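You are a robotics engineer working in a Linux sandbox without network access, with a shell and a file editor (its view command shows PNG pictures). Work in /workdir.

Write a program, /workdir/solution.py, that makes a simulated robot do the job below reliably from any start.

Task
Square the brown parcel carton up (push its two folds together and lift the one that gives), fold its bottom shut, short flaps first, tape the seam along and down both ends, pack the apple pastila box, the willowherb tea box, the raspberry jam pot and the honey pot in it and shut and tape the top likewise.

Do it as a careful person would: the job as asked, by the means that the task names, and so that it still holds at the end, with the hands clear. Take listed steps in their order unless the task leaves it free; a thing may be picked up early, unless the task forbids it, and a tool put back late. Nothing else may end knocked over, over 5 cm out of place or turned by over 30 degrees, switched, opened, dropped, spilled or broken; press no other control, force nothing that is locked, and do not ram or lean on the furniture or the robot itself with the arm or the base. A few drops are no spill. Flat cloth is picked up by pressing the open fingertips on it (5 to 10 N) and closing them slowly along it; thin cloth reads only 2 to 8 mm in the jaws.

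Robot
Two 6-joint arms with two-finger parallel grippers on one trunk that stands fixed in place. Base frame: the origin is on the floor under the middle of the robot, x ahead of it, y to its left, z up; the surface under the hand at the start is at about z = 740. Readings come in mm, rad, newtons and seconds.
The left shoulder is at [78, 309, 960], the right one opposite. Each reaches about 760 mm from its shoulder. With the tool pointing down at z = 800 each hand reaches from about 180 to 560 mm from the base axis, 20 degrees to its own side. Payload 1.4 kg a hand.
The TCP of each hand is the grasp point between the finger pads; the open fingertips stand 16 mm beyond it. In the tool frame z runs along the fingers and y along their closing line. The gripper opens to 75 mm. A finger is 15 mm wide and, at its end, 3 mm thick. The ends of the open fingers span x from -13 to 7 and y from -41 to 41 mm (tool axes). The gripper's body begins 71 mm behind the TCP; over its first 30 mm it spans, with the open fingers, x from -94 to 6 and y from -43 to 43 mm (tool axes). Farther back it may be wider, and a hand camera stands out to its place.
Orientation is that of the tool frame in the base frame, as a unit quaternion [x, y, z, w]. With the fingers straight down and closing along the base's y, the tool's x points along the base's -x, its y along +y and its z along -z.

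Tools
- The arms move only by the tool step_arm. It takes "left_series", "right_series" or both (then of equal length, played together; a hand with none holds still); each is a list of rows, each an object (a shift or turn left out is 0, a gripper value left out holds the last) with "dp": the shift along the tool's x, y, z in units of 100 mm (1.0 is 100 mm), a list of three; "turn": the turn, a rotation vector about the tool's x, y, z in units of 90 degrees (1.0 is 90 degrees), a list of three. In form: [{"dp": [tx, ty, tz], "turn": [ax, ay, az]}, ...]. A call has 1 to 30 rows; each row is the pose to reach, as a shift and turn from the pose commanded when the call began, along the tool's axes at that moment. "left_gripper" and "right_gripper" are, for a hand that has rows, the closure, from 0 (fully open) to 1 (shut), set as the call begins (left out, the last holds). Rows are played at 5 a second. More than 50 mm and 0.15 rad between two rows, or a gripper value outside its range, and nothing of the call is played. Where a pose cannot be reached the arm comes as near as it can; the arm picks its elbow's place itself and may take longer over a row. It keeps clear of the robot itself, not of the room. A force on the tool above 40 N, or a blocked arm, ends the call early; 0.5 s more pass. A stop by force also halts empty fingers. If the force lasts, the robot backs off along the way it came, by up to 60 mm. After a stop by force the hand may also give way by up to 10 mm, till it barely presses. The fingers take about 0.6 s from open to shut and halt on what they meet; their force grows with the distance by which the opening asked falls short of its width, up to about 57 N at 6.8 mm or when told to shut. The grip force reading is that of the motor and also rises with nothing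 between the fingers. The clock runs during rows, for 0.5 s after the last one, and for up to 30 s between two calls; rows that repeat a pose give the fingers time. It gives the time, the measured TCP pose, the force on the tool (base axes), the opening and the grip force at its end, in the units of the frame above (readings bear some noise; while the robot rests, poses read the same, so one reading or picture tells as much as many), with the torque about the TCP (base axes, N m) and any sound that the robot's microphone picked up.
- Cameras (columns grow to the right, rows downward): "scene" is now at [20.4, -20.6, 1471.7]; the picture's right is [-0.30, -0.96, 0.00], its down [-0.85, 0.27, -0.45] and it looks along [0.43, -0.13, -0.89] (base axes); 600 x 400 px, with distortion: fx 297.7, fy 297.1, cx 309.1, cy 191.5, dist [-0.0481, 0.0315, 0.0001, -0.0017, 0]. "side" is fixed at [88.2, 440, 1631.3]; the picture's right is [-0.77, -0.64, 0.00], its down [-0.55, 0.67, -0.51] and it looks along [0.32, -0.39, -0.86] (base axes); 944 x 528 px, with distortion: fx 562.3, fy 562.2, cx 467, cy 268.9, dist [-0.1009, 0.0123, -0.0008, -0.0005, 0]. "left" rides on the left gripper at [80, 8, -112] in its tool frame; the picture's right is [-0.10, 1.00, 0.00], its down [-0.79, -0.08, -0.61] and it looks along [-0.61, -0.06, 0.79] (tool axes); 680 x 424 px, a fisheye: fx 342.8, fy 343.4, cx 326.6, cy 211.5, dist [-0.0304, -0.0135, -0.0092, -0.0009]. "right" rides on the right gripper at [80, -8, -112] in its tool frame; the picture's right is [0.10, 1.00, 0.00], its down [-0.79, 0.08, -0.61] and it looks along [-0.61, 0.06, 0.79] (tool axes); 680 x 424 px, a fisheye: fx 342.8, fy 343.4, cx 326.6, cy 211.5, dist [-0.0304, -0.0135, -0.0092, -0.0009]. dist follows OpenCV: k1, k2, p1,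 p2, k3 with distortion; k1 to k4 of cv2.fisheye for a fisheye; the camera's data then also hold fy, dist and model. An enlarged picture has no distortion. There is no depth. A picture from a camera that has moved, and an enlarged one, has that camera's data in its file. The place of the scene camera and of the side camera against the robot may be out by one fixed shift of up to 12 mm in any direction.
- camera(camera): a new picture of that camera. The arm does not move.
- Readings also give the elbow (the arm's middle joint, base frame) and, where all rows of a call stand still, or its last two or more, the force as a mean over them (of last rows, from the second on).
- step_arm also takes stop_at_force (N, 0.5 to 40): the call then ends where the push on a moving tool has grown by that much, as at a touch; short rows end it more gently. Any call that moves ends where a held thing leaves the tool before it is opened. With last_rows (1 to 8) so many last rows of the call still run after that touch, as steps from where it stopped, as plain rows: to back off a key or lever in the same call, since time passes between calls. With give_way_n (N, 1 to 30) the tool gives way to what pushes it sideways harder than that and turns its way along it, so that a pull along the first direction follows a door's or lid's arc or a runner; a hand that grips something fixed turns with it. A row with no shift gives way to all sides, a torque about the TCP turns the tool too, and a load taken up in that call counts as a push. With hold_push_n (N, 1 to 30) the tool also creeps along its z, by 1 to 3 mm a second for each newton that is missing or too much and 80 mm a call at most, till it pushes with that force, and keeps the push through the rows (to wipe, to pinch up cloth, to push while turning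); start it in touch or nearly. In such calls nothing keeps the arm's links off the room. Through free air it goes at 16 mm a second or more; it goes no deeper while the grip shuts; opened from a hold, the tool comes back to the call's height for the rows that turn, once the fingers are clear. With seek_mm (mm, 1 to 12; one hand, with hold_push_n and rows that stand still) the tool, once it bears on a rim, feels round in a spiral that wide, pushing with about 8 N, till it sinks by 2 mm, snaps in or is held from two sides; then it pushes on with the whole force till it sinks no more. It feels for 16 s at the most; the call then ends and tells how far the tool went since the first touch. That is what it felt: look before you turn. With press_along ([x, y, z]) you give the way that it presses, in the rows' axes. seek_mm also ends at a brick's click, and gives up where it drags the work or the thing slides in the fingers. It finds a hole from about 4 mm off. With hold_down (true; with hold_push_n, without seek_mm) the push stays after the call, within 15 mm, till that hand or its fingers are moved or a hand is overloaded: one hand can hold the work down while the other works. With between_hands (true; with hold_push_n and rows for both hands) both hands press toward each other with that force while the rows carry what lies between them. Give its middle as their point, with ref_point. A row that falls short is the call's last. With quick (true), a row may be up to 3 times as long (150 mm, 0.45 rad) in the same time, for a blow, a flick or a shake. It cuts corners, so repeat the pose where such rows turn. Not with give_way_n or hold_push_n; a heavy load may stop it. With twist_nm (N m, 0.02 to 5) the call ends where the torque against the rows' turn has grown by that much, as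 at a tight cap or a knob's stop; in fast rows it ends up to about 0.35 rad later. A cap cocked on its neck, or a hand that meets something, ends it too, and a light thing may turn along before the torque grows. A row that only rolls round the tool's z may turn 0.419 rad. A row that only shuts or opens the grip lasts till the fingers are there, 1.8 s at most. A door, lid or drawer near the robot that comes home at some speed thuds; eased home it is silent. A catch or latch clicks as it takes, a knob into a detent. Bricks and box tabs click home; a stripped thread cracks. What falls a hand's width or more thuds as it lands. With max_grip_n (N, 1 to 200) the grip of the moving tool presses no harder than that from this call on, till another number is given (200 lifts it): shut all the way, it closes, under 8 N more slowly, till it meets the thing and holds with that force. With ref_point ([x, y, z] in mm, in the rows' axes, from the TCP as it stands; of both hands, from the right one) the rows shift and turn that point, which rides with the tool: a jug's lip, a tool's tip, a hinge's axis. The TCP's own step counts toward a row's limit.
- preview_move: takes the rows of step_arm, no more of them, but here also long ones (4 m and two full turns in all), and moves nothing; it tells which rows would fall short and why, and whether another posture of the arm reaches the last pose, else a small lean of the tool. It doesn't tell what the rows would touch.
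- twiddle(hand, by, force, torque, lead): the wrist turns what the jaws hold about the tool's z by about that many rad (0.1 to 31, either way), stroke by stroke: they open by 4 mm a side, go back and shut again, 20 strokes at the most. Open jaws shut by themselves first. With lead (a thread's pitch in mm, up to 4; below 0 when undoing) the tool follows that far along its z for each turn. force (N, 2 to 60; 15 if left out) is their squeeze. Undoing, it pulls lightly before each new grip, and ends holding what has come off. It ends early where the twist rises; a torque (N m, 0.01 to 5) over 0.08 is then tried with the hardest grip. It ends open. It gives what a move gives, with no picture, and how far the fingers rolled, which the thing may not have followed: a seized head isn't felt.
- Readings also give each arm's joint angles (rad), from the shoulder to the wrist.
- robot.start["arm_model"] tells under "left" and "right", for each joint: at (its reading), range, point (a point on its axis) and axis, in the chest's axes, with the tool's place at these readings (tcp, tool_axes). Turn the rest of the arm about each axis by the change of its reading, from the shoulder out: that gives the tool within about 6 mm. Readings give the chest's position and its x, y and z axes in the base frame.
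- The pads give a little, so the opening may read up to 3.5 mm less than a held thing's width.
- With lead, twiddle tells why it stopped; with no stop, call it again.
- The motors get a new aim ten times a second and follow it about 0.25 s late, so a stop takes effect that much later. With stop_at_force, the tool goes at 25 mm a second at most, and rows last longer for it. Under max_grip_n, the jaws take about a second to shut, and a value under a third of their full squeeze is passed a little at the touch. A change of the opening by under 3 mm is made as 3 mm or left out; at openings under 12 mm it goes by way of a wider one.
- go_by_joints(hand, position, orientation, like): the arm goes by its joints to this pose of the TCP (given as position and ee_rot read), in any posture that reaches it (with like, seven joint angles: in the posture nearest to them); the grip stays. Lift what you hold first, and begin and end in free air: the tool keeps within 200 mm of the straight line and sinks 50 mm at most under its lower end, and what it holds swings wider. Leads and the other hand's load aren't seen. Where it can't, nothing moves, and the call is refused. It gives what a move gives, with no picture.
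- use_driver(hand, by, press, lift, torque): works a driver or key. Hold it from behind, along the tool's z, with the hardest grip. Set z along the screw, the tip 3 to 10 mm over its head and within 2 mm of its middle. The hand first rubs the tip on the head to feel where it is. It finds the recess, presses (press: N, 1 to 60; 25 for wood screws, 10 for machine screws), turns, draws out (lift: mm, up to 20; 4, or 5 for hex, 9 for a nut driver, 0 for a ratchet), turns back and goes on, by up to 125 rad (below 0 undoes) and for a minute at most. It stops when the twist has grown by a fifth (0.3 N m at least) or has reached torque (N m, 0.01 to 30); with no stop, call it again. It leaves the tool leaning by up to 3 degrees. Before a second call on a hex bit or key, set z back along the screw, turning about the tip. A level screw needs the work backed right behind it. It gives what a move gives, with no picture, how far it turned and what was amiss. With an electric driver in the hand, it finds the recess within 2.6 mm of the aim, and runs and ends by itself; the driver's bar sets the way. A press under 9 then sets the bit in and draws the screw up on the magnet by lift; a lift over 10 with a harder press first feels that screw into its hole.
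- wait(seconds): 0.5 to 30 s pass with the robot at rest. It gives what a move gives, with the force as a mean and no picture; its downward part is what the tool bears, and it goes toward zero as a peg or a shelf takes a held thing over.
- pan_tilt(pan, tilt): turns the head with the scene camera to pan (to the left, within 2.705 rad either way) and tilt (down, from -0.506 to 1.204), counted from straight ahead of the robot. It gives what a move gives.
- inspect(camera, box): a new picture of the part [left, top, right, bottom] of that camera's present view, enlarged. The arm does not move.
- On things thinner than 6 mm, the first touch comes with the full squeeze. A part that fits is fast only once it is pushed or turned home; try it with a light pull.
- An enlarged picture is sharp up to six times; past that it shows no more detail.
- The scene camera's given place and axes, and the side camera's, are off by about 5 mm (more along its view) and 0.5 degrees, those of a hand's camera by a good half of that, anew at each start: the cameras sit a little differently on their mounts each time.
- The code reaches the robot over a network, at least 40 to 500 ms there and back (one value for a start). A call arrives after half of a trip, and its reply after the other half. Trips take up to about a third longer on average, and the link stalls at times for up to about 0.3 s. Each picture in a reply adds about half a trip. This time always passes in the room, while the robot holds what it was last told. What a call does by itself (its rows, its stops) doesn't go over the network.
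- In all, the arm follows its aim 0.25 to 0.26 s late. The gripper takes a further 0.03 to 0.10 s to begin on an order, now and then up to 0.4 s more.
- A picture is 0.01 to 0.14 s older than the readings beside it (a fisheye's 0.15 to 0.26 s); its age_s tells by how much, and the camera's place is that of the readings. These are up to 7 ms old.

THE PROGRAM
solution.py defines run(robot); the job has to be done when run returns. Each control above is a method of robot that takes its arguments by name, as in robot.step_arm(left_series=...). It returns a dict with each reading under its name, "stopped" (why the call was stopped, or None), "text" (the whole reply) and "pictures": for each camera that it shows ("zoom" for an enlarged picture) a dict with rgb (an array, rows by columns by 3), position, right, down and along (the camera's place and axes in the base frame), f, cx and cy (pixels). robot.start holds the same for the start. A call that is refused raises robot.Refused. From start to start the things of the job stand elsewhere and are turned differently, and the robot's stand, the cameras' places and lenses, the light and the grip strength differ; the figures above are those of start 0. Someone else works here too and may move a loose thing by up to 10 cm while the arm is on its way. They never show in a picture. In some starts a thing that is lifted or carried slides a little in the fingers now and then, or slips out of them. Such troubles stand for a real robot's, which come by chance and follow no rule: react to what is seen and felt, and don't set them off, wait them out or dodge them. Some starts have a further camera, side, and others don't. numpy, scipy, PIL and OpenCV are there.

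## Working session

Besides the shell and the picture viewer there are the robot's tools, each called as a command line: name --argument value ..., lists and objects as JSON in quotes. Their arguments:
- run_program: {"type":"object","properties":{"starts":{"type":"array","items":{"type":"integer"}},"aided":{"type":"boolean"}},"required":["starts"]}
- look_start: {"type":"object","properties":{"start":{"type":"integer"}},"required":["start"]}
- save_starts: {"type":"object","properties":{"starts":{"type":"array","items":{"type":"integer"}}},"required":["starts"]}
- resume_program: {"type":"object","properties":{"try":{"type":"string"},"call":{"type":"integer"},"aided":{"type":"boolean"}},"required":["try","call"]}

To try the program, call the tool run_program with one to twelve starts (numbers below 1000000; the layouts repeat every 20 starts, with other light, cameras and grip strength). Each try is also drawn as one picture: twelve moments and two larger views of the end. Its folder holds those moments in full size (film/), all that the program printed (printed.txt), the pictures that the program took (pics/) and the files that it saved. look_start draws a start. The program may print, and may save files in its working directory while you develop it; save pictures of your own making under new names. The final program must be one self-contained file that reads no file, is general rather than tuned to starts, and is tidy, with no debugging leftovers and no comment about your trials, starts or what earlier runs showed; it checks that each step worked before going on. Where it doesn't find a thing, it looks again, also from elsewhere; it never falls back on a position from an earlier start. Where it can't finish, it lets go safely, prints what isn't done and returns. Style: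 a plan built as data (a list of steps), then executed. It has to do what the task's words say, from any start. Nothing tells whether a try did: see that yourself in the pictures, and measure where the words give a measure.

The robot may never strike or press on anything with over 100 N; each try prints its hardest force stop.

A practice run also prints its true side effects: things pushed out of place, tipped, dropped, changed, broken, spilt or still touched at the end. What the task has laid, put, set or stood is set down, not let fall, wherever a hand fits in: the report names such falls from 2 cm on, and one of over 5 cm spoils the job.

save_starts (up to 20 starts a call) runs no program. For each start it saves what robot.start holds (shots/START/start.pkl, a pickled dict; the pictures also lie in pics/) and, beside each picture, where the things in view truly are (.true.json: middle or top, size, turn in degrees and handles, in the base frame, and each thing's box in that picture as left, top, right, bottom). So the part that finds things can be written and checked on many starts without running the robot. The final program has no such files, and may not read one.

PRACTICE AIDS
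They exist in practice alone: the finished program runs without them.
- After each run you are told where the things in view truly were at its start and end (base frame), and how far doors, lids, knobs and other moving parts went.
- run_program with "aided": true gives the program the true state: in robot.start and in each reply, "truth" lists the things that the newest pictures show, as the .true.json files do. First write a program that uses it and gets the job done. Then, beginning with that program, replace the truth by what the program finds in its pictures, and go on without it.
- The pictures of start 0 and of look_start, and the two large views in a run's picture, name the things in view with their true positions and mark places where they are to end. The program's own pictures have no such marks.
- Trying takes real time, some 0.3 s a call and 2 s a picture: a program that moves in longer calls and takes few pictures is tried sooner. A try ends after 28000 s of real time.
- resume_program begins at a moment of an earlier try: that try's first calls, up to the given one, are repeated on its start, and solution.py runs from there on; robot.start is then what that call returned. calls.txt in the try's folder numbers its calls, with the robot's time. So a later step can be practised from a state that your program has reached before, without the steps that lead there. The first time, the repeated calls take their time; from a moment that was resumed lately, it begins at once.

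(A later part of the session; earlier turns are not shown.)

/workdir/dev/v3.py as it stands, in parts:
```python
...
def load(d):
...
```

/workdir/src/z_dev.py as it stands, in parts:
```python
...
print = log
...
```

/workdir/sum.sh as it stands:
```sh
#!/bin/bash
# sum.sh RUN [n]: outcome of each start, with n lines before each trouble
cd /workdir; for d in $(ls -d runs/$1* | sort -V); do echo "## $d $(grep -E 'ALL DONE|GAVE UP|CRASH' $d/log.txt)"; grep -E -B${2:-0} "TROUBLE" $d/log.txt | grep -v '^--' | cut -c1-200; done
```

```bash
cd /workdir && for d in runs/075_start1[01679] runs/073_start1[2-5]; do echo "## $d"; awk '/^===/{s=$2" "$4} /\. see/{ if ($0 ~ / 0\.[0-4]\/[01]/ || $0 ~ /NONE/ || $0 ~ /\/0\.[0-7][0-9]$/) print s": "$0}' $d/log.txt | cut -c1-170 | sed 's/ k90 f([-0-9,]*)//' | head -12; done
```

```text
## runs/075_start10
1 shift_gun: [41] . see tape gun (474,-560,8) err(-1,-2,0) 1.0/0.58 1.0/0.58
1 shift_gun: [43] . see tape gun (472,-563,8) err(-3,-5,0) 0.6/0.64 0.6/0.64
3 open_carton: [72] . see carton (411,-242,-1) err(1,-3,-1) k102 f(0,0,0,0) 0.8/0.79 0.8/0.79
8 fold_left_flap: [95] . see carton (433,-177,2) err(2,-5,0) k88 f(-2,0,0,0) 0.3/0.79 0.5/0.18
14 take_gun: [154] . see tape gun (419,-621,39) err(-3,-5,1) 0.9/0.74 0.9/0.74
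16 tape_left_end: [178] . see carton (434,-183,0) err(0,-4,-1) 0.3/0.70 0.5/0.55
22 pick_good: [230] . see apple pastila box (506,93,10) err(-1,-4,0) 1.0/0.12 0.8/0.79
22 pick_good: [232] . see apple pastila box (507,93,10) err(0,-4,0) 0.7/0.78 0.0/0.00
25 pick_good: [248] . see willowherb tea box NONE 1.0/0.00 0.2/1.00
28 pick_good: [267] . see raspberry jam pot (411,122,5) err(-2,-3,0) 1.0/0.00 0.3/1.00
31 pick_good: [286] . see honey pot (426,35,-3) err(-2,-4,0) 1.0/0.66 1.0/0.69
35 fold_left_flap: [312] . see carton (430,-183,3) err(-1,-2,0) k89 f(2,0,1,2) 0.4/1.00
## runs/075_start11
1 shift_gun: [41] . see tape gun (473,-588,-2) err(0,-4,-1) 1.0/0.65 1.0/0.65
1 shift_gun: [43] . see tape gun (473,-590,-2) err(0,-6,-1) 0.6/0.68 0.6/0.69
8 fold_left_flap: [104] . see carton (435,-176,1) err(2,-4,0) k86 f(-2,0,-1,1) 0.3/0.75 0.4/0.07
14 take_gun: [161] . see tape gun (420,-621,39) err(-2,-6,1) 1.0/0.79 1.0/0.79
14 take_gun: [163] . see tape gun (420,-621,39) err(-2,-6,1) 0.9/0.73 0.9/0.73
16 tape_left_end: [188] . see carton (433,-182,0) err(1,-4,0) 0.3/0.69 0.4/0.17
25 pick_good: [257] . see willowherb tea box NONE 1.0/0.00 0.0/1.00
26 pack_good: [283] . see carton (317,-112,22) err(1,-2,1) 1.0/0.94 1.0/0.94 1.0/0.94 1.0/0.78 1.0/0.78 1.0/0.52 1.0/0.52 1.0/0.49 1.0/0.42 1.0/0.63 1.0/0.
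25 pick_good: [284] . see willowherb tea box (587,55,-32) err(0,-5,-2) 1.0/0.69 1.0/0.59
28 pick_good: [303] . see raspberry jam pot (448,180,4) err(-1,-4,0) 1.0/0.00 0.4/1.00
28 pick_good: [305] . see raspberry jam pot (448,179,3) err(-1,-5,0) 0.9/0.63 1.0/0.06
31 pick_good: [320] . see honey pot (407,103,5) err(-1,-4,0) 1.0/0.00 0.4/1.00
## runs/075_start16
1 shift_gun: [41] . see tape gun (492,-552,-26) err(0,-3,-1) 1.0/0.34 1.0/0.72
3 open_carton: [72] . see carton (411,-253,-2) err(4,-4,-1) k106 f(0,0,0,0) 0.8/0.71 0.8/0.73
5 stand_carton: [94] . see carton (430,-170,1) err(4,-1,0) k87 f(-2,0,0,0) 1.0/0.78 1.0/0.78
8 fold_left_flap: [97] . see carton (431,-174,1) err(4,-4,0) k84 f(-2,0,0,0) 0.3/0.78 0.2/0.60
14 take_gun: [155] . see tape gun (416,-623,39) err(-2,-5,1) 1.0/0.79 1.0/0.79
14 take_gun: [157] . see tape gun (416,-623,39) err(-2,-5,1) 0.8/0.74 0.8/0.74
16 tape_left_end: [180] . see carton (433,-182,0) err(2,-3,0) 0.4/0.70 0.4/0.47
25 pick_good: [248] . see willowherb tea box (575,119,-4) err(3,-3,0) 0.9/0.15 0.3/1.00
28 pick_good: [266] . see raspberry jam pot NONE 1.0/0.00 0.1/0.00
28 pick_good: [269] . see raspberry jam pot (407,177,-4) err(3,-1,0) 0.9/0.71 0.9/0.71
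31 pick_good: [286] . see honey pot (398,88,0) err(0,-2,0) 1.0/0.67 1.0/0.65
35 fold_left_flap: [312] . see carton (430,-180,1) err(2,-1,0) k89 f(1,1,1,4) 0.3/1.00
## runs/075_start17
1 shift_gun: [41] . see tape gun (453,-574,-2) err(1,-2,0) 1.0/0.65 1.0/0.65
1 shift_gun: [43] . see tape gun (451,-577,-1) err(-1,-5,1) 0.5/0.62 0.5/0.62
1 shift_gun: [52] . see tape gun (419,-622,39) err(-1,-4,0) 1.0/0.76 1.0/0.76
8 fold_left_flap: [96] . see carton (436,-179,2) err(3,-3,0) k88 f(-1,0,0,0) 0.3/0.84
14 take_gun: [153] . see tape gun (419,-622,39) err(-1,-4,0) 1.0/0.77 1.0/0.77
14 take_gun: [155] . see tape gun (418,-622,40) err(-2,-4,1) 0.8/0.70 0.8/0.70
16 tape_left_end: [180] . see carton (432,-182,0) err(1,-2,0) 0.4/0.71 0.4/0.42
22 pick_good: [231] . see apple pastila box (531,112,-29) err(3,-2,0) 1.0/0.03 0.4/0.71
25 pick_good: [249] . see willowherb tea box NONE 1.0/0.00 0.1/0.00
28 pick_good: [269] . see raspberry jam pot NONE 1.0/0.00 0.4/0.09
28 pick_good: [272] . see raspberry jam pot (472,193,-1) err(0,-2,0) 1.0/0.78 1.0/0.12
31 pick_good: [289] . see honey pot (429,116,-2) err(-1,-2,0) 1.0/0.00 0.7/0.79
## runs/075_start19
0 look_around: [4] . see carton (426,-180,-11) err(6,-6,-1) k2 f(0,0,0,0) 1.0/0.65 1.0/0.64
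0 look_around: [39] . see carton (426,-180,-11) err(6,-6,-1) k2 f(0,0,0,0) 1.0/0.68 1.0/0.69
1 shift_gun: [41] . see tape gun (492,-582,-19) err(-1,-3,0) 1.0/0.73 1.0/0.74
3 open_carton: [73] . see carton (413,-251,-2) err(3,-2,-1) k106 f(0,0,0,0) 0.8/0.78 0.8/0.77
8 fold_left_flap: [97] . see carton (430,-174,1) err(3,-1,0) k89 f(-1,1,0,0) 0.3/0.79 0.6/0.16
14 take_gun: [161] . see tape gun (419,-621,39) err(-2,-4,1) 0.9/0.76 0.9/0.76
16 tape_left_end: [185] . see carton (433,-183,0) err(2,-1,0) 0.4/0.70 0.4/0.51
22 pick_good: [238] . see apple pastila box (507,97,23) err(1,-2,1) 1.0/0.07 0.7/0.76
25 pick_good: [256] . see willowherb tea box NONE 0.8/0.04 0.2/1.00
31 pick_good: [294] . see honey pot (441,23,-7) err(0,-2,0) 1.0/0.59 1.0/0.57
35 fold_left_flap: [320] . see carton (429,-180,2) err(1,0,0) 0.3/0.98
41 take_gun: [371] . see tape gun (419,-620,39) err(-3,-4,1) 0.9/0.76 0.9/0.76
## runs/073_start12
0 look_around: [4] . see carton NONE 1.0/0.61 1.0/0.62
0 look_around: [40] . see carton (465,-170,-18) err(0,-2,-1) k2 f(0,0,0,0) 1.0/0.74 1.0/0.74
1 shift_gun: [42] . see tape gun (494,-564,6) err(0,0,1) 1.0/0.62 1.0/0.61
1 shift_gun: [44] . see tape gun (493,-566,4) err(-1,-2,-1) 0.6/0.69 0.6/0.70
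3 open_carton: [74] . see carton (409,-236,-2) err(1,0,0) k100 f(0,0,0,0) 0.8/0.78 0.8/0.78
8 fold_left_flap: [98] . see carton (422,-187,2) err(2,1,0) k88 f(-1,0,-1,0) 0.3/0.81
14 take_gun: [156] . see tape gun (416,-620,39) err(-2,-3,1) 1.0/0.77 1.0/0.77
14 take_gun: [158] . see tape gun (416,-620,38) err(-2,-3,0) 0.9/0.74 0.9/0.74
25 pick_good: [250] . see willowherb tea box (581,127,4) err(0,-1,0) 1.0/0.00 0.4/1.00
28 pick_good: [268] . see raspberry jam pot NONE 1.0/0.00 0.0/0.00
31 pick_good: [287] . see honey pot (411,72,3) err(-1,0,0) 1.0/0.00 0.6/0.79
31 pick_good: [289] . see honey pot (412,72,3) err(0,0,0) 1.0/0.70 1.0/0.70
## runs/073_start13
1 shift_gun: [41] . see tape gun (447,-561,-13) err(3,-3,0) 1.0/0.71 1.0/0.71
3 open_carton: [72] . see carton (408,-250,-3) err(5,-5,0) k105 f(0,0,0,0) 0.8/0.74 0.8/0.73
8 fold_left_flap: [98] . see carton (424,-188,2) err(5,-1,1) k89 f(-1,0,0,0) 0.3/0.79 0.6/0.30
22 pick_good: [233] . see apple pastila box NONE 0.8/0.22 0.2/0.93
22 pick_good: [234] . see apple pastila box (527,125,9) err(0,-2,0) 1.0/0.27 1.0/0.77
22 pick_good: [236] . see apple pastila box (528,125,9) err(1,-2,0) 0.7/0.63 0.3/0.27
25 pick_good: [253] . see willowherb tea box NONE 0.9/0.00 0.0/0.00
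31 pick_good: [289] . see honey pot (446,67,1) err(-1,-2,0) 1.0/0.00 1.0/0.77
31 pick_good: [291] . see honey pot (446,67,0) err(-1,-2,0) 1.0/0.71 1.0/0.71
35 fold_left_flap: [318] . see carton (422,-196,5) err(2,-2,1) k89 f(2,-1,1,3) 0.4/0.97
41 take_gun: [370] . see tape gun (420,-622,39) err(2,-6,1) 0.8/0.79 0.8/0.79
46 return_gun: [421] . see tape gun (420,-621,38) err(2,-4,0) 0.7/0.73 0.7/0.73
## runs/073_start14
1 shift_gun: [41] . see tape gun (448,-596,11) err(-2,-5,1) 1.0/0.56 1.0/0.63
1 shift_gun: [43] . see tape gun NONE 0.7/0.55 0.7/0.54
1 shift_gun: [44] . see tape gun (447,-596,11) err(-3,-5,1) 0.7/0.65 1.0/0.23
1 shift_gun: [53] . see tape gun (420,-624,39) err(-3,-7,1) 1.0/0.78 1.0/0.78
3 open_carton: [73] . see carton (407,-254,-2) err(-1,-4,0) k107 f(0,0,0,0) 0.8/0.72 0.8/0.52
14 take_gun: [155] . see tape gun (420,-624,39) err(-3,-7,1) 1.0/0.79 1.0/0.79
14 take_gun: [157] . see tape gun (421,-624,39) err(-2,-7,1) 0.9/0.75 0.9/0.75
25 pick_good: [253] . see willowherb tea box NONE 1.0/0.00 0.3/0.00
28 pick_good: [271] . see raspberry jam pot (438,165,-8) err(-6,-3,0) 1.0/0.00 0.5/0.77
28 pick_good: [273] . see raspberry jam pot (439,165,-6) err(-5,-3,0) 0.9/0.54 1.0/0.11
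31 pick_good: [290] . see honey pot (407,84,4) err(-5,-2,0) 1.0/0.63 1.0/0.63
35 fold_left_flap: [328] . see carton (424,-198,3) err(-3,-1,0) 0.4/1.00
## runs/073_start15
1 shift_gun: [41] . see tape gun (476,-565,4) err(0,-4,0) 1.0/0.62 1.0/0.64
1 shift_gun: [43] . see tape gun (475,-568,4) err(-1,-7,0) 0.6/0.61 0.6/0.61
1 shift_gun: [52] . see tape gun (417,-625,39) err(-1,-6,1) 1.0/0.77 1.0/0.77
3 open_carton: [72] . see carton (410,-249,-1) err(1,-3,0) k105 f(0,0,0,0) 0.8/0.74 0.8/0.74
8 fold_left_flap: [95] . see carton (428,-192,4) err(2,-3,1) k89 f(-1,1,0,1) 0.4/0.84
14 take_gun: [154] . see tape gun (417,-624,39) err(-1,-5,1) 0.9/0.72 0.9/0.72
22 pick_good: [229] . see apple pastila box (518,131,-3) err(-1,-2,0) 1.0/0.15 0.9/0.69
25 pick_good: [248] . see willowherb tea box NONE 1.0/0.00 0.2/1.00
25 pick_good: [262] . see carton (314,-117,22) err(-1,0,1) 1.0/0.94 1.0/0.94 1.0/0.94 1.0/0.79 1.0/0.79 1.0/0.52 1.0/0.52 1.0/0.49 1.0/0.49 1.0/0.63 1.0/0.
28 pick_good: [282] . see raspberry jam pot (431,179,-4) err(-2,-2,0) 1.0/0.00 0.3/1.00
31 pick_good: [301] . see honey pot (426,91,-6) err(-3,-2,0) 1.0/0.67 1.0/0.67
35 fold_left_flap: [329] . see carton (425,-197,4) err(0,-1,0) k89 f(1,0,1,2) 0.3/0.97
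```

```bash
cd /workdir && grep -h -B2 -A1 "out of reach" runs/075_start1[16]/log.txt | cut -c1-260; ./sum.sh 075_start11 3
```

```text
[90] approach:873 L(266,-227,984) e(2,1,-1) F(0,1,1) o50 | c(408,-239,742) y-1 t0 lw92
[91] . see carton (410,-243,-1) err(2,-4,0) k93 f(0,0,1,0) 0.6/0.88
[92] stand_carton:1033 L(268,-227,892) e(1,1,6) F(-1,1,1) o50 | c(408,-239,742) y-1 t0 lw92 left hand out of reach, approached as far as the arm can: row 5 (row 5: the arm would meet the robot's body; short by 5.0 mm and 0
[94] stand_carton:1034 L(311,-229,889) e(-1,-1,2) F(-1,2,2) o50 | c(408,-239,742) y-1 t0 lw92
--
[83] . see carton (410,-251,-2) err(3,-2,-1) k93 f(0,0,0,0) 0.6/0.85
[84] stand_carton:1033 L(267,-236,894) e(0,-1,7) F(-2,3,2) o50 | c(407,-249,742) y-1 t0 lw92
[85] stand_carton:1033 L(268,-236,892) e(0,-1,5) F(0,1,1) o50 | c(407,-249,742) y-1 t0 lw92 left hand out of reach, approached as far as the arm can: row 1 (row 1: the arm would meet the robot's body; short by 4.0 mm and 0
[87] stand_carton:1034 L(312,-236,889) e(0,0,2) F(-1,1,1) o50 | c(408,-249,742) y-1 t0 lw91
## runs/075_start11 GAVE UP
[271] pack_good:1427 L(317,-69,906) e(-1,0,2) F(1,-1,0) o45 | c(383,-84,792) y21 t90
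[272] pack_good:1428 L(326,-60,835) e(0,-2,1) F(-1,1,0) o45 | c(383,-84,792) y21 t90
[273] pack_good:1429 L(324,-54,809) e(-2,5,22) F(-1,0,9) o45 | c(383,-84,792) y21 t90
TROUBLE pack the willowherb tea box: the left hand is held up
[420] tape_seam:1335 R(458,-306,1054) e(-3,0,1) F(-1,0,-6) o22 | c(509,-179,792) y1 t90
[421] press_roller:1308 R(459,-302,1046) e(-1,1,-1) F(-1,-1,2) o22 | c(509,-179,792) y1 t90
[422] tape_seam:1337 R(456,-260,1046) e(-3,-4,0) F(0,-1,0) o22 | c(509,-179,792) y1 t90
TROUBLE shut and tape the top: the tape does not unroll
=== 43 @467 tape_left_end t=1011 cpu=18 retry
[468] . see carton NONE 0.2/1.00 0.4/0.72
[469] . see carton NONE 0.2/1.00 1.0/0.42
TROUBLE shut and tape the top: the carton is not seen as it should be
=== 43 @509 tape_left_end t=1097 cpu=21 retry
[510] . see carton NONE 0.2/0.96 0.4/0.72
[511] . see carton NONE 0.2/1.00 1.0/0.42
TROUBLE shut and tape the top: the carton is not seen as it should be
```

```bash
cd /workdir && cat dev/grip.py dev/tr.py; python3 dev/grip.py 075_start11 400 425; sed -n '/^\[40[3-9]\]/,/TROUBLE/p' runs/075_start11/log.txt | cut -c1-200 | head -30; python3 dev/tr.py 075_start11 tea 255 300 2;  python3 dev/tr.py 075_start11 pastila 245 300 2
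```

```text
"""grip.py RUN from to: true pose of the gun in the right tool frame"""
exec(open('/workdir/dev/ds.py').read())
d=glob.glob('/workdir/runs/'+sys.argv[1]+'*')[0]; r=Replay(d); job=ck(d,1,r)
for c in r.C:
    t=next((t for t in c.get('truth',[]) if t['name']=='red tape gun'),None)
    if t and 'right_position' in c and int(sys.argv[2])<=c['n']<=int(sys.argv[3]) and c['right_opening']<30:
        r.arms.reading=c; g=job.arms.skew['right'].true(r.arms.read_pose('right'))
        print(c['n'],(g.R.T@(vec(*t['centre'])-g.p)).round(),t.get('yaw'),t.get('tilt'),end='; ')
print()
"""tr.py RUN name-part from to : truth of a thing over the calls (only changes)"""
import pickle,sys,glob,numpy as np
C=pickle.load(open(glob.glob('/workdir/runs/'+sys.argv[1]+'*')[0]+'/calls.pkl','rb')); last=None
for c in C:
    if len(sys.argv)>3 and not int(sys.argv[3])<=c['n']<=int(sys.argv[4]): continue
    for t in c.get('truth',[]):
        if t['name'].endswith(sys.argv[2]):
            v=np.array([*t['centre'],t.get('yaw',0),t.get('tilt',0),t.get('now',0)],float)
            if last is None or np.abs(v-last).max()>float(sys.argv[5] if len(sys.argv)>5 else 2.5): print(c['n'],v.round().astype(int).tolist(),end='; '); last=v
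print()
405 [ 48. -18.  -8.] 38.0 0; 406 [ 49. -20.  17.] 39.0 17; 407 [ 54. -17.   9.] 7.0 108; 409 [ 54. -16.   9.] 7.0 108; 410 [ 54. -16.   9.] 7.0 108; 411 [ 53. -16.   9.] 7.0 108; 412 [ 54. -16.   9.] 7.0 108; 413 [ 53. -16.   9.] 7.0 108; 415 [ 53. -15.  10.] 7.0 107; 416 [ 52. -15.  10.] 4.0 108; 417 [ 52. -18.  10.] 5.0 109; 418 [ 52. -18.   9.] 2.0 109; 419 [ 52. -18.   9.] 2.0 108; 420 [ 53. -15.   9.] 3.0 108; 421 [ 50. -15.  10.] 2.0 108; 422 [ 50. -15.   9.] 0.0 109; 423 [ 51. -15.  10.] 0.0 109; 424 [ 51. -15.  10.] 0.0 109; 425 [ 51. -15.   9.] 0.0 109; 
[403] take_gun:1268 R(397,-660,774) e(0,3,-4) F(0,0,0) o62 | c(509,-179,792) y1 t90 rt86
[404] take_gun:1269 R(398,-660,746) e(2,3,-2) F(-1,1,1) o62 | c(509,-179,792) y1 t90 rt86
[405] take_gun:1270 R(398,-660,744) e(1,3,-4) F(-1,1,2) o22 | c(509,-179,792) y1 t90 rt86
[406] take_gun:1274 R(401,-659,857) e(4,4,-11) F(-3,3,-5) o22 | c(509,-179,792) y1 t90 rt86
=== 42 @406 tape_seam t=887 cpu=16
[407] tape_seam:1323 L(438,-114,936) e(1,-1,3) F(-4,3,-1) o75 R(462,-475,1050) e(0,1,-5) F(1,0,-4) o22 | c(509,-179,792) y1 t90 bt44 ft42 lt86 rt86
[408] . see carton (437,-183,1) err(-1,-2,0) k89 f(85,86,43,44) 0.8/0.95
[409] tape_seam:1325 L(438,-128,915) e(2,0,2) F(-5,4,0) o75 | c(509,-179,792) y1 t90 bt44 ft42 lt86 rt86
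[410] tape_seam:1325 L(439,-128,915) e(2,-1,2) F(-2,1,0) o75 | c(509,-179,792) y1 t90 bt44 ft42 lt86 rt86
[411] tape_seam:1326 L(439,-129,886) e(2,-2,8) F(3,-1,3) o75 | c(509,-179,792) y1 t90 bt53 ft48 lt87 rt87
[412] tape_seam:1327 L(439,-129,886) e(2,-2,8) F(-1,1,3) o50 | c(509,-179,792) y1 t90 bt60 ft57 lt88 rt88
[413] tape_seam:1328 L(435,-125,847) e(-1,2,-1) F(-1,1,21) o50 | c(509,-179,792) y1 t90
[414] . see carton (437,-183,1) err(-1,-2,0) k89 f(90,90,90,90) 0.7/0.99
[415] tape_seam:1331 R(460,-348,977) e(-2,2,-7) F(-1,-1,-2) o22 | c(509,-179,792) y1 t90
[416] tape_seam:1331 R(460,-349,979) e(-1,1,-4) F(1,-1,-4) o22 | c(509,-179,792) y1 t90
[417] press_roller:1308 R(460,-333,986) e(-1,-1,2) F(0,-5,-4) o22 | c(509,-179,792) y1 t90
[418] press_roller:1308 R(459,-330,986) e(-2,-2,3) F(1,-4,-2) o22 | c(509,-179,792) y1 t90
[419] tape_seam:1334 R(458,-330,1024) e(-2,-3,-2) F(0,-3,-5) o22 | c(509,-179,792) y1 t90
[420] tape_seam:1335 R(458,-306,1054) e(-3,0,1) F(-1,0,-6) o22 | c(509,-179,792) y1 t90
[421] press_roller:1308 R(459,-302,1046) e(-1,1,-1) F(-1,-1,2) o22 | c(509,-179,792) y1 t90
[422] tape_seam:1337 R(456,-260,1046) e(-3,-4,0) F(0,-1,0) o22 | c(509,-179,792) y1 t90
TROUBLE shut and tape the top: the tape does not unroll
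```

```bash
cd /workdir && python3 dev/tr.py 075_start11 'tea box' 255 300 2;  python3 dev/tr.py 075_start11 'pastila box' 245 300 2; sed -n '/^\[25[7-9]\]/,/^\[301\]/p' runs/075_start11/log.txt | cut -d'|' -f1 | cut -c1-110; for s in 10 16 17 19; do python3 dev/tr.py 075_start$s 'tea box' 240 290 4; done
```

```text
255 [580, 65, 783, -118, 0, 0]; 264 [585, 62, 784, -120, 3, 0]; 265 [580, 64, 791, -120, 10, 0]; 266 [588, 60, 860, -120, 15, 0]; 268 [359, 66, 953, -47, 20, 0]; 269 [314, -72, 949, -68, 17, 0]; 270 [313, -72, 941, -68, 16, 0]; 271 [316, -63, 880, -66, 12, 0]; 272 [323, -51, 811, -65, 12, 0]; 273 [324, -46, 786, -71, 11, 0]; 275 [331, -55, 919, -73, 19, 0]; 276 [329, -52, 1018, -74, 31, 0]; 277 [362, 616, 1030, 26, 32, 0]; 278 [587, 57, 864, -125, 19, 0]; 279 [596, 55, 788, -120, 16, 0]; 280 [595, 55, 783, -120, 0, 0]; 281 [587, 60, 783, -120, 0, 0]; 290 [586, 62, 787, -122, 13, 0]; 291 [587, 62, 882, -123, 16, 0]; 293 [350, 75, 980, -47, 21, 0]; 294 [304, -66, 975, -70, 20, 0]; 295 [305, -66, 964, -70, 21, 0]; 296 [305, -67, 967, -70, 21, 0]; 297 [311, -65, 908, -68, 16, 0]; 298 [321, -54, 839, -67, 13, 0]; 299 [322, -54, 790, -67, 13, 0]; 300 [321, -49, 782, -72, 0, 0]; 
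245 [506, 104, 765, -118, 0, 0]; 246 [508, 103, 869, -118, 1, 0]; 248 [358, 67, 959, -47, 19, 0]; 249 [289, -88, 962, -72, 16, 0]; 250 [288, -88, 949, -72, 16, 0]; 251 [286, -86, 893, -70, 10, 0]; 252 [276, -82, 818, -69, 10, 0]; 253 [275, -79, 783, -68, 10, 0]; 254 [271, -79, 765, -69, 0, 0]; 
[257] . see willowherb tea box NONE 1.0/0.00 0.0/1.00
[258] . see willowherb tea box (580,60,-28) err(0,-5,0) 1.0/0.05 1.0/0.91
[259] approach:873 L(583,59,896) e(0,0,5) F(0,0,1) o75 
[260] . see willowherb tea box (580,59,-29) err(0,-6,-1) 0.5/0.97
[261] pick_good:1396 L(582,58,834) e(0,-1,3) F(-2,2,1) o75 
[262] pick_good:1396 L(585,56,835) e(2,-2,4) F(-2,1,1) o75 
[263] pick_good:1397 L(583,55,790) e(1,-4,4) F(0,0,0) o75 
[264] pick_good:1398 L(584,55,792) e(2,-4,5) F(1,-1,3) o50 
[265] pick_good:1402 L(575,60,816) e(-8,2,-75) F(0,1,-1) o45 
[266] pick_good:1403 L(582,59,885) e(-1,1,-7) F(-1,1,-2) o45 
=== 26 @266 pack_good t=570 cpu=11
[267] . see carton (317,-112,21) err(1,-2,0) k90 f(2,1,1,3) 1.0/0.94
[268] pack_good:1424 L(359,71,977) e(-1,2,-4) F(3,-2,1) o45 
[269] pack_good:1425 L(313,-73,976) e(1,-1,-1) F(0,1,-1) o45 
[270] pack_good:1426 L(313,-74,968) e(0,0,0) F(-1,1,-1) o45 
[271] pack_good:1427 L(317,-69,906) e(-1,0,2) F(1,-1,0) o45 
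[272] pack_good:1428 L(326,-60,835) e(0,-2,1) F(-1,1,0) o45 
[273] pack_good:1429 L(324,-54,809) e(-2,5,22) F(-1,0,9) o45 
TROUBLE pack the willowherb tea box: the left hand is held up
[274] back_off:1451 L(322,-53,812) e(-2,1,3) F(2,-3,-1) o45 
[275] back_off:1454 L(327,-56,945) e(1,1,-5) F(2,-2,0) o45 
[276] back_off:1458 L(324,-47,1044) e(1,1,-6) F(0,2,-2) o45 
[277] back_off:1459 L(361,613,1050) e(-1,-1,0) F(2,1,0) o45 
[278] put_good_back:1438 L(581,59,888) e(-2,1,-4) F(1,-1,-1) o45 
[279] put_good_back:1439 L(590,53,809) e(7,-5,23) F(-4,2,5) o44 
[280] put_good_back:1440 L(589,53,798) e(7,-6,12) F(-1,1,0) o65 
[281] put_good_back:1441 L(582,57,883) e(-1,-1,-8) F(1,0,-2) o65 
[282] park:867 L(282,480,963) e(0,-1,-1) F(2,1,1) o65 
[283] . see carton (317,-112,22) err(1,-2,1) k90 f(3,1,1,3) 1.0/0.94 1.0/0.94 1.0/0.94 1.0/0.78 1.0/0.78 1.0/0
=== 25 @283 pick_good t=608 cpu=13 retry
[284] . see willowherb tea box (587,55,-32) err(0,-5,-2) 1.0/0.69 1.0/0.59
[285] approach:873 L(589,53,894) e(0,-1,2) F(-6,3,-2) o75 
[286] . see willowherb tea box (587,55,-31) err(0,-5,-1) 0.5/0.90
[287] pick_good:1396 L(594,51,838) e(4,-3,7) F(0,0,0) o75 
[288] pick_good:1396 L(588,52,827) e(-2,-2,-5) F(-5,4,0) o75 
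[289] pick_good:1397 L(585,54,783) e(-4,0,-3) F(1,1,1) o75 
[290] pick_good:1398 L(585,55,783) e(-5,1,-4) F(-2,1,2) o45 
[291] pick_good:1402 L(586,55,880) e(-4,1,-12) F(-1,1,-2) o45 
=== 26 @291 pack_good t=626 cpu=13 retry
[292] . see carton (317,-113,21) err(1,-3,0) k90 f(2,1,1,3) 1.0/0.94
[293] pack_good:1424 L(357,69,979) e(-2,1,-2) F(3,-2,0) o45 
[294] pack_good:1425 L(311,-72,976) e(-2,1,-1) F(-2,6,-2) o45 
[295] pack_good:1426 L(312,-73,965) e(-1,1,-3) F(-2,4,-4) o44 
[296] pack_good:1426 L(313,-73,968) e(0,1,1) F(-1,2,-1) o44 
[297] pack_good:1427 L(319,-71,909) e(1,-2,5) F(0,-1,-1) o44 
[298] pack_good:1428 L(327,-61,837) e(2,-3,3) F(0,0,0) o44 
[299] pack_good:1429 L(328,-61,787) e(2,-2,1) F(0,1,0) o44 
[300] pack_good:1430 L(327,-60,787) e(1,0,0) F(0,2,0) o55 
[301] pack_good:1433 L(315,-74,967) e(2,0,-1) F(2,-3,2) o55 
240 [590, 111, 783, -80, 0, 0]; 255 [586, 110, 787, -81, 12, 0]; 256 [585, 112, 886, -81, 17, 0]; 258 [351, 75, 981, -47, 11, 0]; 259 [301, -68, 979, -67, 14, 0]; 260 [302, -70, 969, -67, 14, 0]; 261 [308, -66, 907, -65, 13, 0]; 262 [318, -60, 842, -65, 16, 0]; 263 [317, -56, 792, -65, 18, 0]; 264 [316, -51, 782, -77, 0, 0]; 
240 [572, 122, 783, -94, 0, 0]; 253 [573, 123, 786, -94, 8, 0]; 254 [571, 126, 884, -94, 15, 0]; 256 [348, 72, 973, -47, 16, 0]; 257 [299, -69, 970, -68, 18, 0]; 258 [300, -68, 956, -68, 18, 0]; 260 [307, -66, 902, -66, 15, 0]; 261 [317, -58, 832, -66, 15, 0]; 262 [318, -56, 790, -66, 16, 0]; 263 [316, -50, 782, -72, 0, 0]; 
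240 [602, 74, 783, -119, 0, 0]; 256 [603, 74, 787, -121, 13, 0]; 257 [601, 75, 885, -121, 18, 0]; 259 [352, 73, 980, -47, 21, 0]; 260 [304, -74, 981, -70, 20, 0]; 261 [305, -75, 972, -69, 18, 0]; 263 [310, -72, 907, -68, 13, 0]; 264 [317, -65, 838, -67, 10, 0]; 265 [317, -61, 787, -67, 10, 0]; 266 [318, -57, 784, -68, 5, 0]; 267 [321, -56, 782, -68, 0, 0]; 
240 [583, 131, 783, -68, 0, 0]; 263 [580, 130, 786, -67, 10, 0]; 264 [581, 132, 885, -68, 15, 0]; 266 [347, 74, 971, -47, 7, 0]; 267 [297, -71, 972, -67, 14, 0]; 268 [298, -71, 961, -66, 14, 0]; 269 [303, -67, 901, -65, 15, 0]; 270 [314, -61, 833, -65, 19, 0]; 271 [314, -57, 794, -66, 20, 0]; 272 [316, -49, 784, -73, 6, 0]; 273 [320, -48, 782, -73, 0, 0]; 
```

```bash
cd /workdir && grep -B16 "off its way" runs/075_start16/log.txt | cut -c1-170; n=$(grep -B1 "off its way" runs/075_start16/log.txt | head -1 | sed 's/\[\([0-9]*\)\].*/\1/'); python3 dev/grip.py 075_start16 $((n-16)) $((n+12)); for d in runs/07[2-5]*; do echo -n "$d: "; python3 - $d <<'EOF'
import pickle,sys
C=pickle.load(open(sys.argv[1]+'/calls.pkl','rb')); o=[];last=None
for c in C:
    t=next((t for t in c.get('truth',[]) if t['name']=='red tape gun'),None)
    if t and 'right_opening' in c and 18<c['right_opening']<26 and t['tilt']>60:
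        if last is None or c['n']-last>12: o.append([])
        o[-1].append(t['tilt']); last=c['n']
print([(min(x),max(x)) for x in o])
EOF
done
```

```text
[443] take_gun:1268 R(396,-664,777) e(0,0,-1) F(-1,1,1) o62 | c(510,-184,792) y-1 t90
[444] take_gun:1269 R(396,-663,749) e(0,0,1) F(0,0,1) o62 | c(510,-184,792) y-1 t90
[445] take_gun:1270 R(395,-662,745) e(-1,2,-3) F(0,1,0) o22 | c(510,-184,792) y-1 t90
[446] take_gun:1274 R(400,-661,864) e(4,3,-4) F(1,0,-4) o22 | c(510,-184,792) y-1 t90
=== 42 @446 tape_seam t=988 cpu=18 retry
[447] tape_seam:1323 L(443,-115,937) e(2,-2,4) F(-5,4,-1) o75 R(452,-476,1049) e(-1,1,-6) F(1,-1,-3) o22 | c(510,-184,792) y-1 t90
[448] . see carton (439,-184,-1) err(1,-1,0) k89 f(90,90,90,90) 0.7/0.93
[449] tape_seam:1325 L(441,-129,916) e(1,-1,3) F(0,-1,1) o75 | c(510,-184,792) y-1 t90
[450] tape_seam:1325 L(442,-130,915) e(2,-2,2) F(-3,3,0) o75 | c(510,-184,792) y-1 t90
[451] tape_seam:1326 L(436,-126,870) e(-4,3,-8) F(2,-1,0) o75 | c(510,-184,792) y-1 t90
[452] tape_seam:1327 L(435,-125,870) e(-5,4,-8) F(0,0,0) o50 | c(510,-184,792) y-1 t90
[453] tape_seam:1328 L(430,-116,847) e(-10,13,-1) F(-4,5,26) o49 | c(510,-184,792) y-1 t90
[454] . see carton (439,-184,-1) err(1,-1,0) k89 f(90,90,90,90) 0.7/0.93
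[455] tape_seam:1331 R(455,-352,974) e(-1,0,-10) F(-1,0,-2) o22 | c(510,-184,792) y-1 t90
[456] tape_seam:1331 R(455,-352,979) e(-1,0,-4) F(1,0,-4) o22 | c(510,-184,792) y-1 t90
[457] press_roller:1308 R(456,-312,984) e(0,21,1) F(2,-1,-6) o22 | c(510,-184,792) y-1 t90
TROUBLE shut and tape the top: the tape gun's roller is off its way
445 [ 50. -19.  -8.] 39.0 0; 446 [ 50. -20.  43.] 40.0 26; 447 [ 54. -17.  38.] 1.0 116; 449 [ 53. -17.  38.] 1.0 116; 450 [ 53. -17.  38.] 1.0 116; 451 [ 53. -17.  38.] 1.0 116; 452 [ 53. -17.  38.] 1.0 116; 453 [ 53. -17.  37.] 1.0 116; 455 [ 53. -15.  39.] 0.0 116; 456 [ 53. -16.  38.] -1.0 117; 457 [ 54. -16.  39.] 11.0 118; 458 [ 54. -16.  39.] 11.0 118; 459 [ 54. -16.  39.] 11.0 118; 460 [ 54. -16.  39.] 11.0 118; 461 [ 54. -16.  39.] 11.0 118; 462 [ 54. -16.  39.] 11.0 118; 463 [ 54. -16.  40.] 12.0 117; 464 [ 54. -15.  39.] 1.0 116; 465 [ 54. -16.  39.] 1.0 116; 466 [ 52. -20.  43.] 39.0 28; 467 [ 58. -20.  28.] 37.0 11; 468 [ 59. -19.  19.] 37.0 5; 
runs/072_start4: [(90, 96)]
runs/072_start5: [(90, 92)]
runs/072_start6: [(90, 91), (90, 92)]
runs/072_start7: [(89, 91)]
runs/072_start8: [(88, 90)]
runs/072_start9: [(90, 91), (86, 92)]
runs/073_start10: [(86, 92), (85, 93), (86, 93), (85, 93), (90, 93)]
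runs/073_start11: [(92, 115), (108, 110), (90, 90)]
runs/073_start12: [(89, 91), (89, 91)]
runs/073_start13: [(89, 91), (89, 91)]
runs/073_start14: [(89, 92), (89, 91)]
runs/073_start15: [(90, 93), (90, 93)]
runs/074_start10: runs/075_start10: [(90, 93), (91, 93), (91, 92), (91, 92)]
runs/075_start11: [(90, 92), (105, 111), (91, 92), (91, 92)]
runs/075_start16: [(90, 91), (90, 91), (90, 91), (116, 118)]
runs/075_start17: [(89, 91), (89, 91), (89, 91), (90, 91)]
runs/075_start18: []
runs/075_start19: [(88, 91), (89, 91), (89, 91), (89, 90)]Traceback (most recent call last):
  File "<stdin>", line 2, in <module>
FileNotFoundError: [Errno 2] No such file or directory: 'runs/074_start10/calls.pkl'
```

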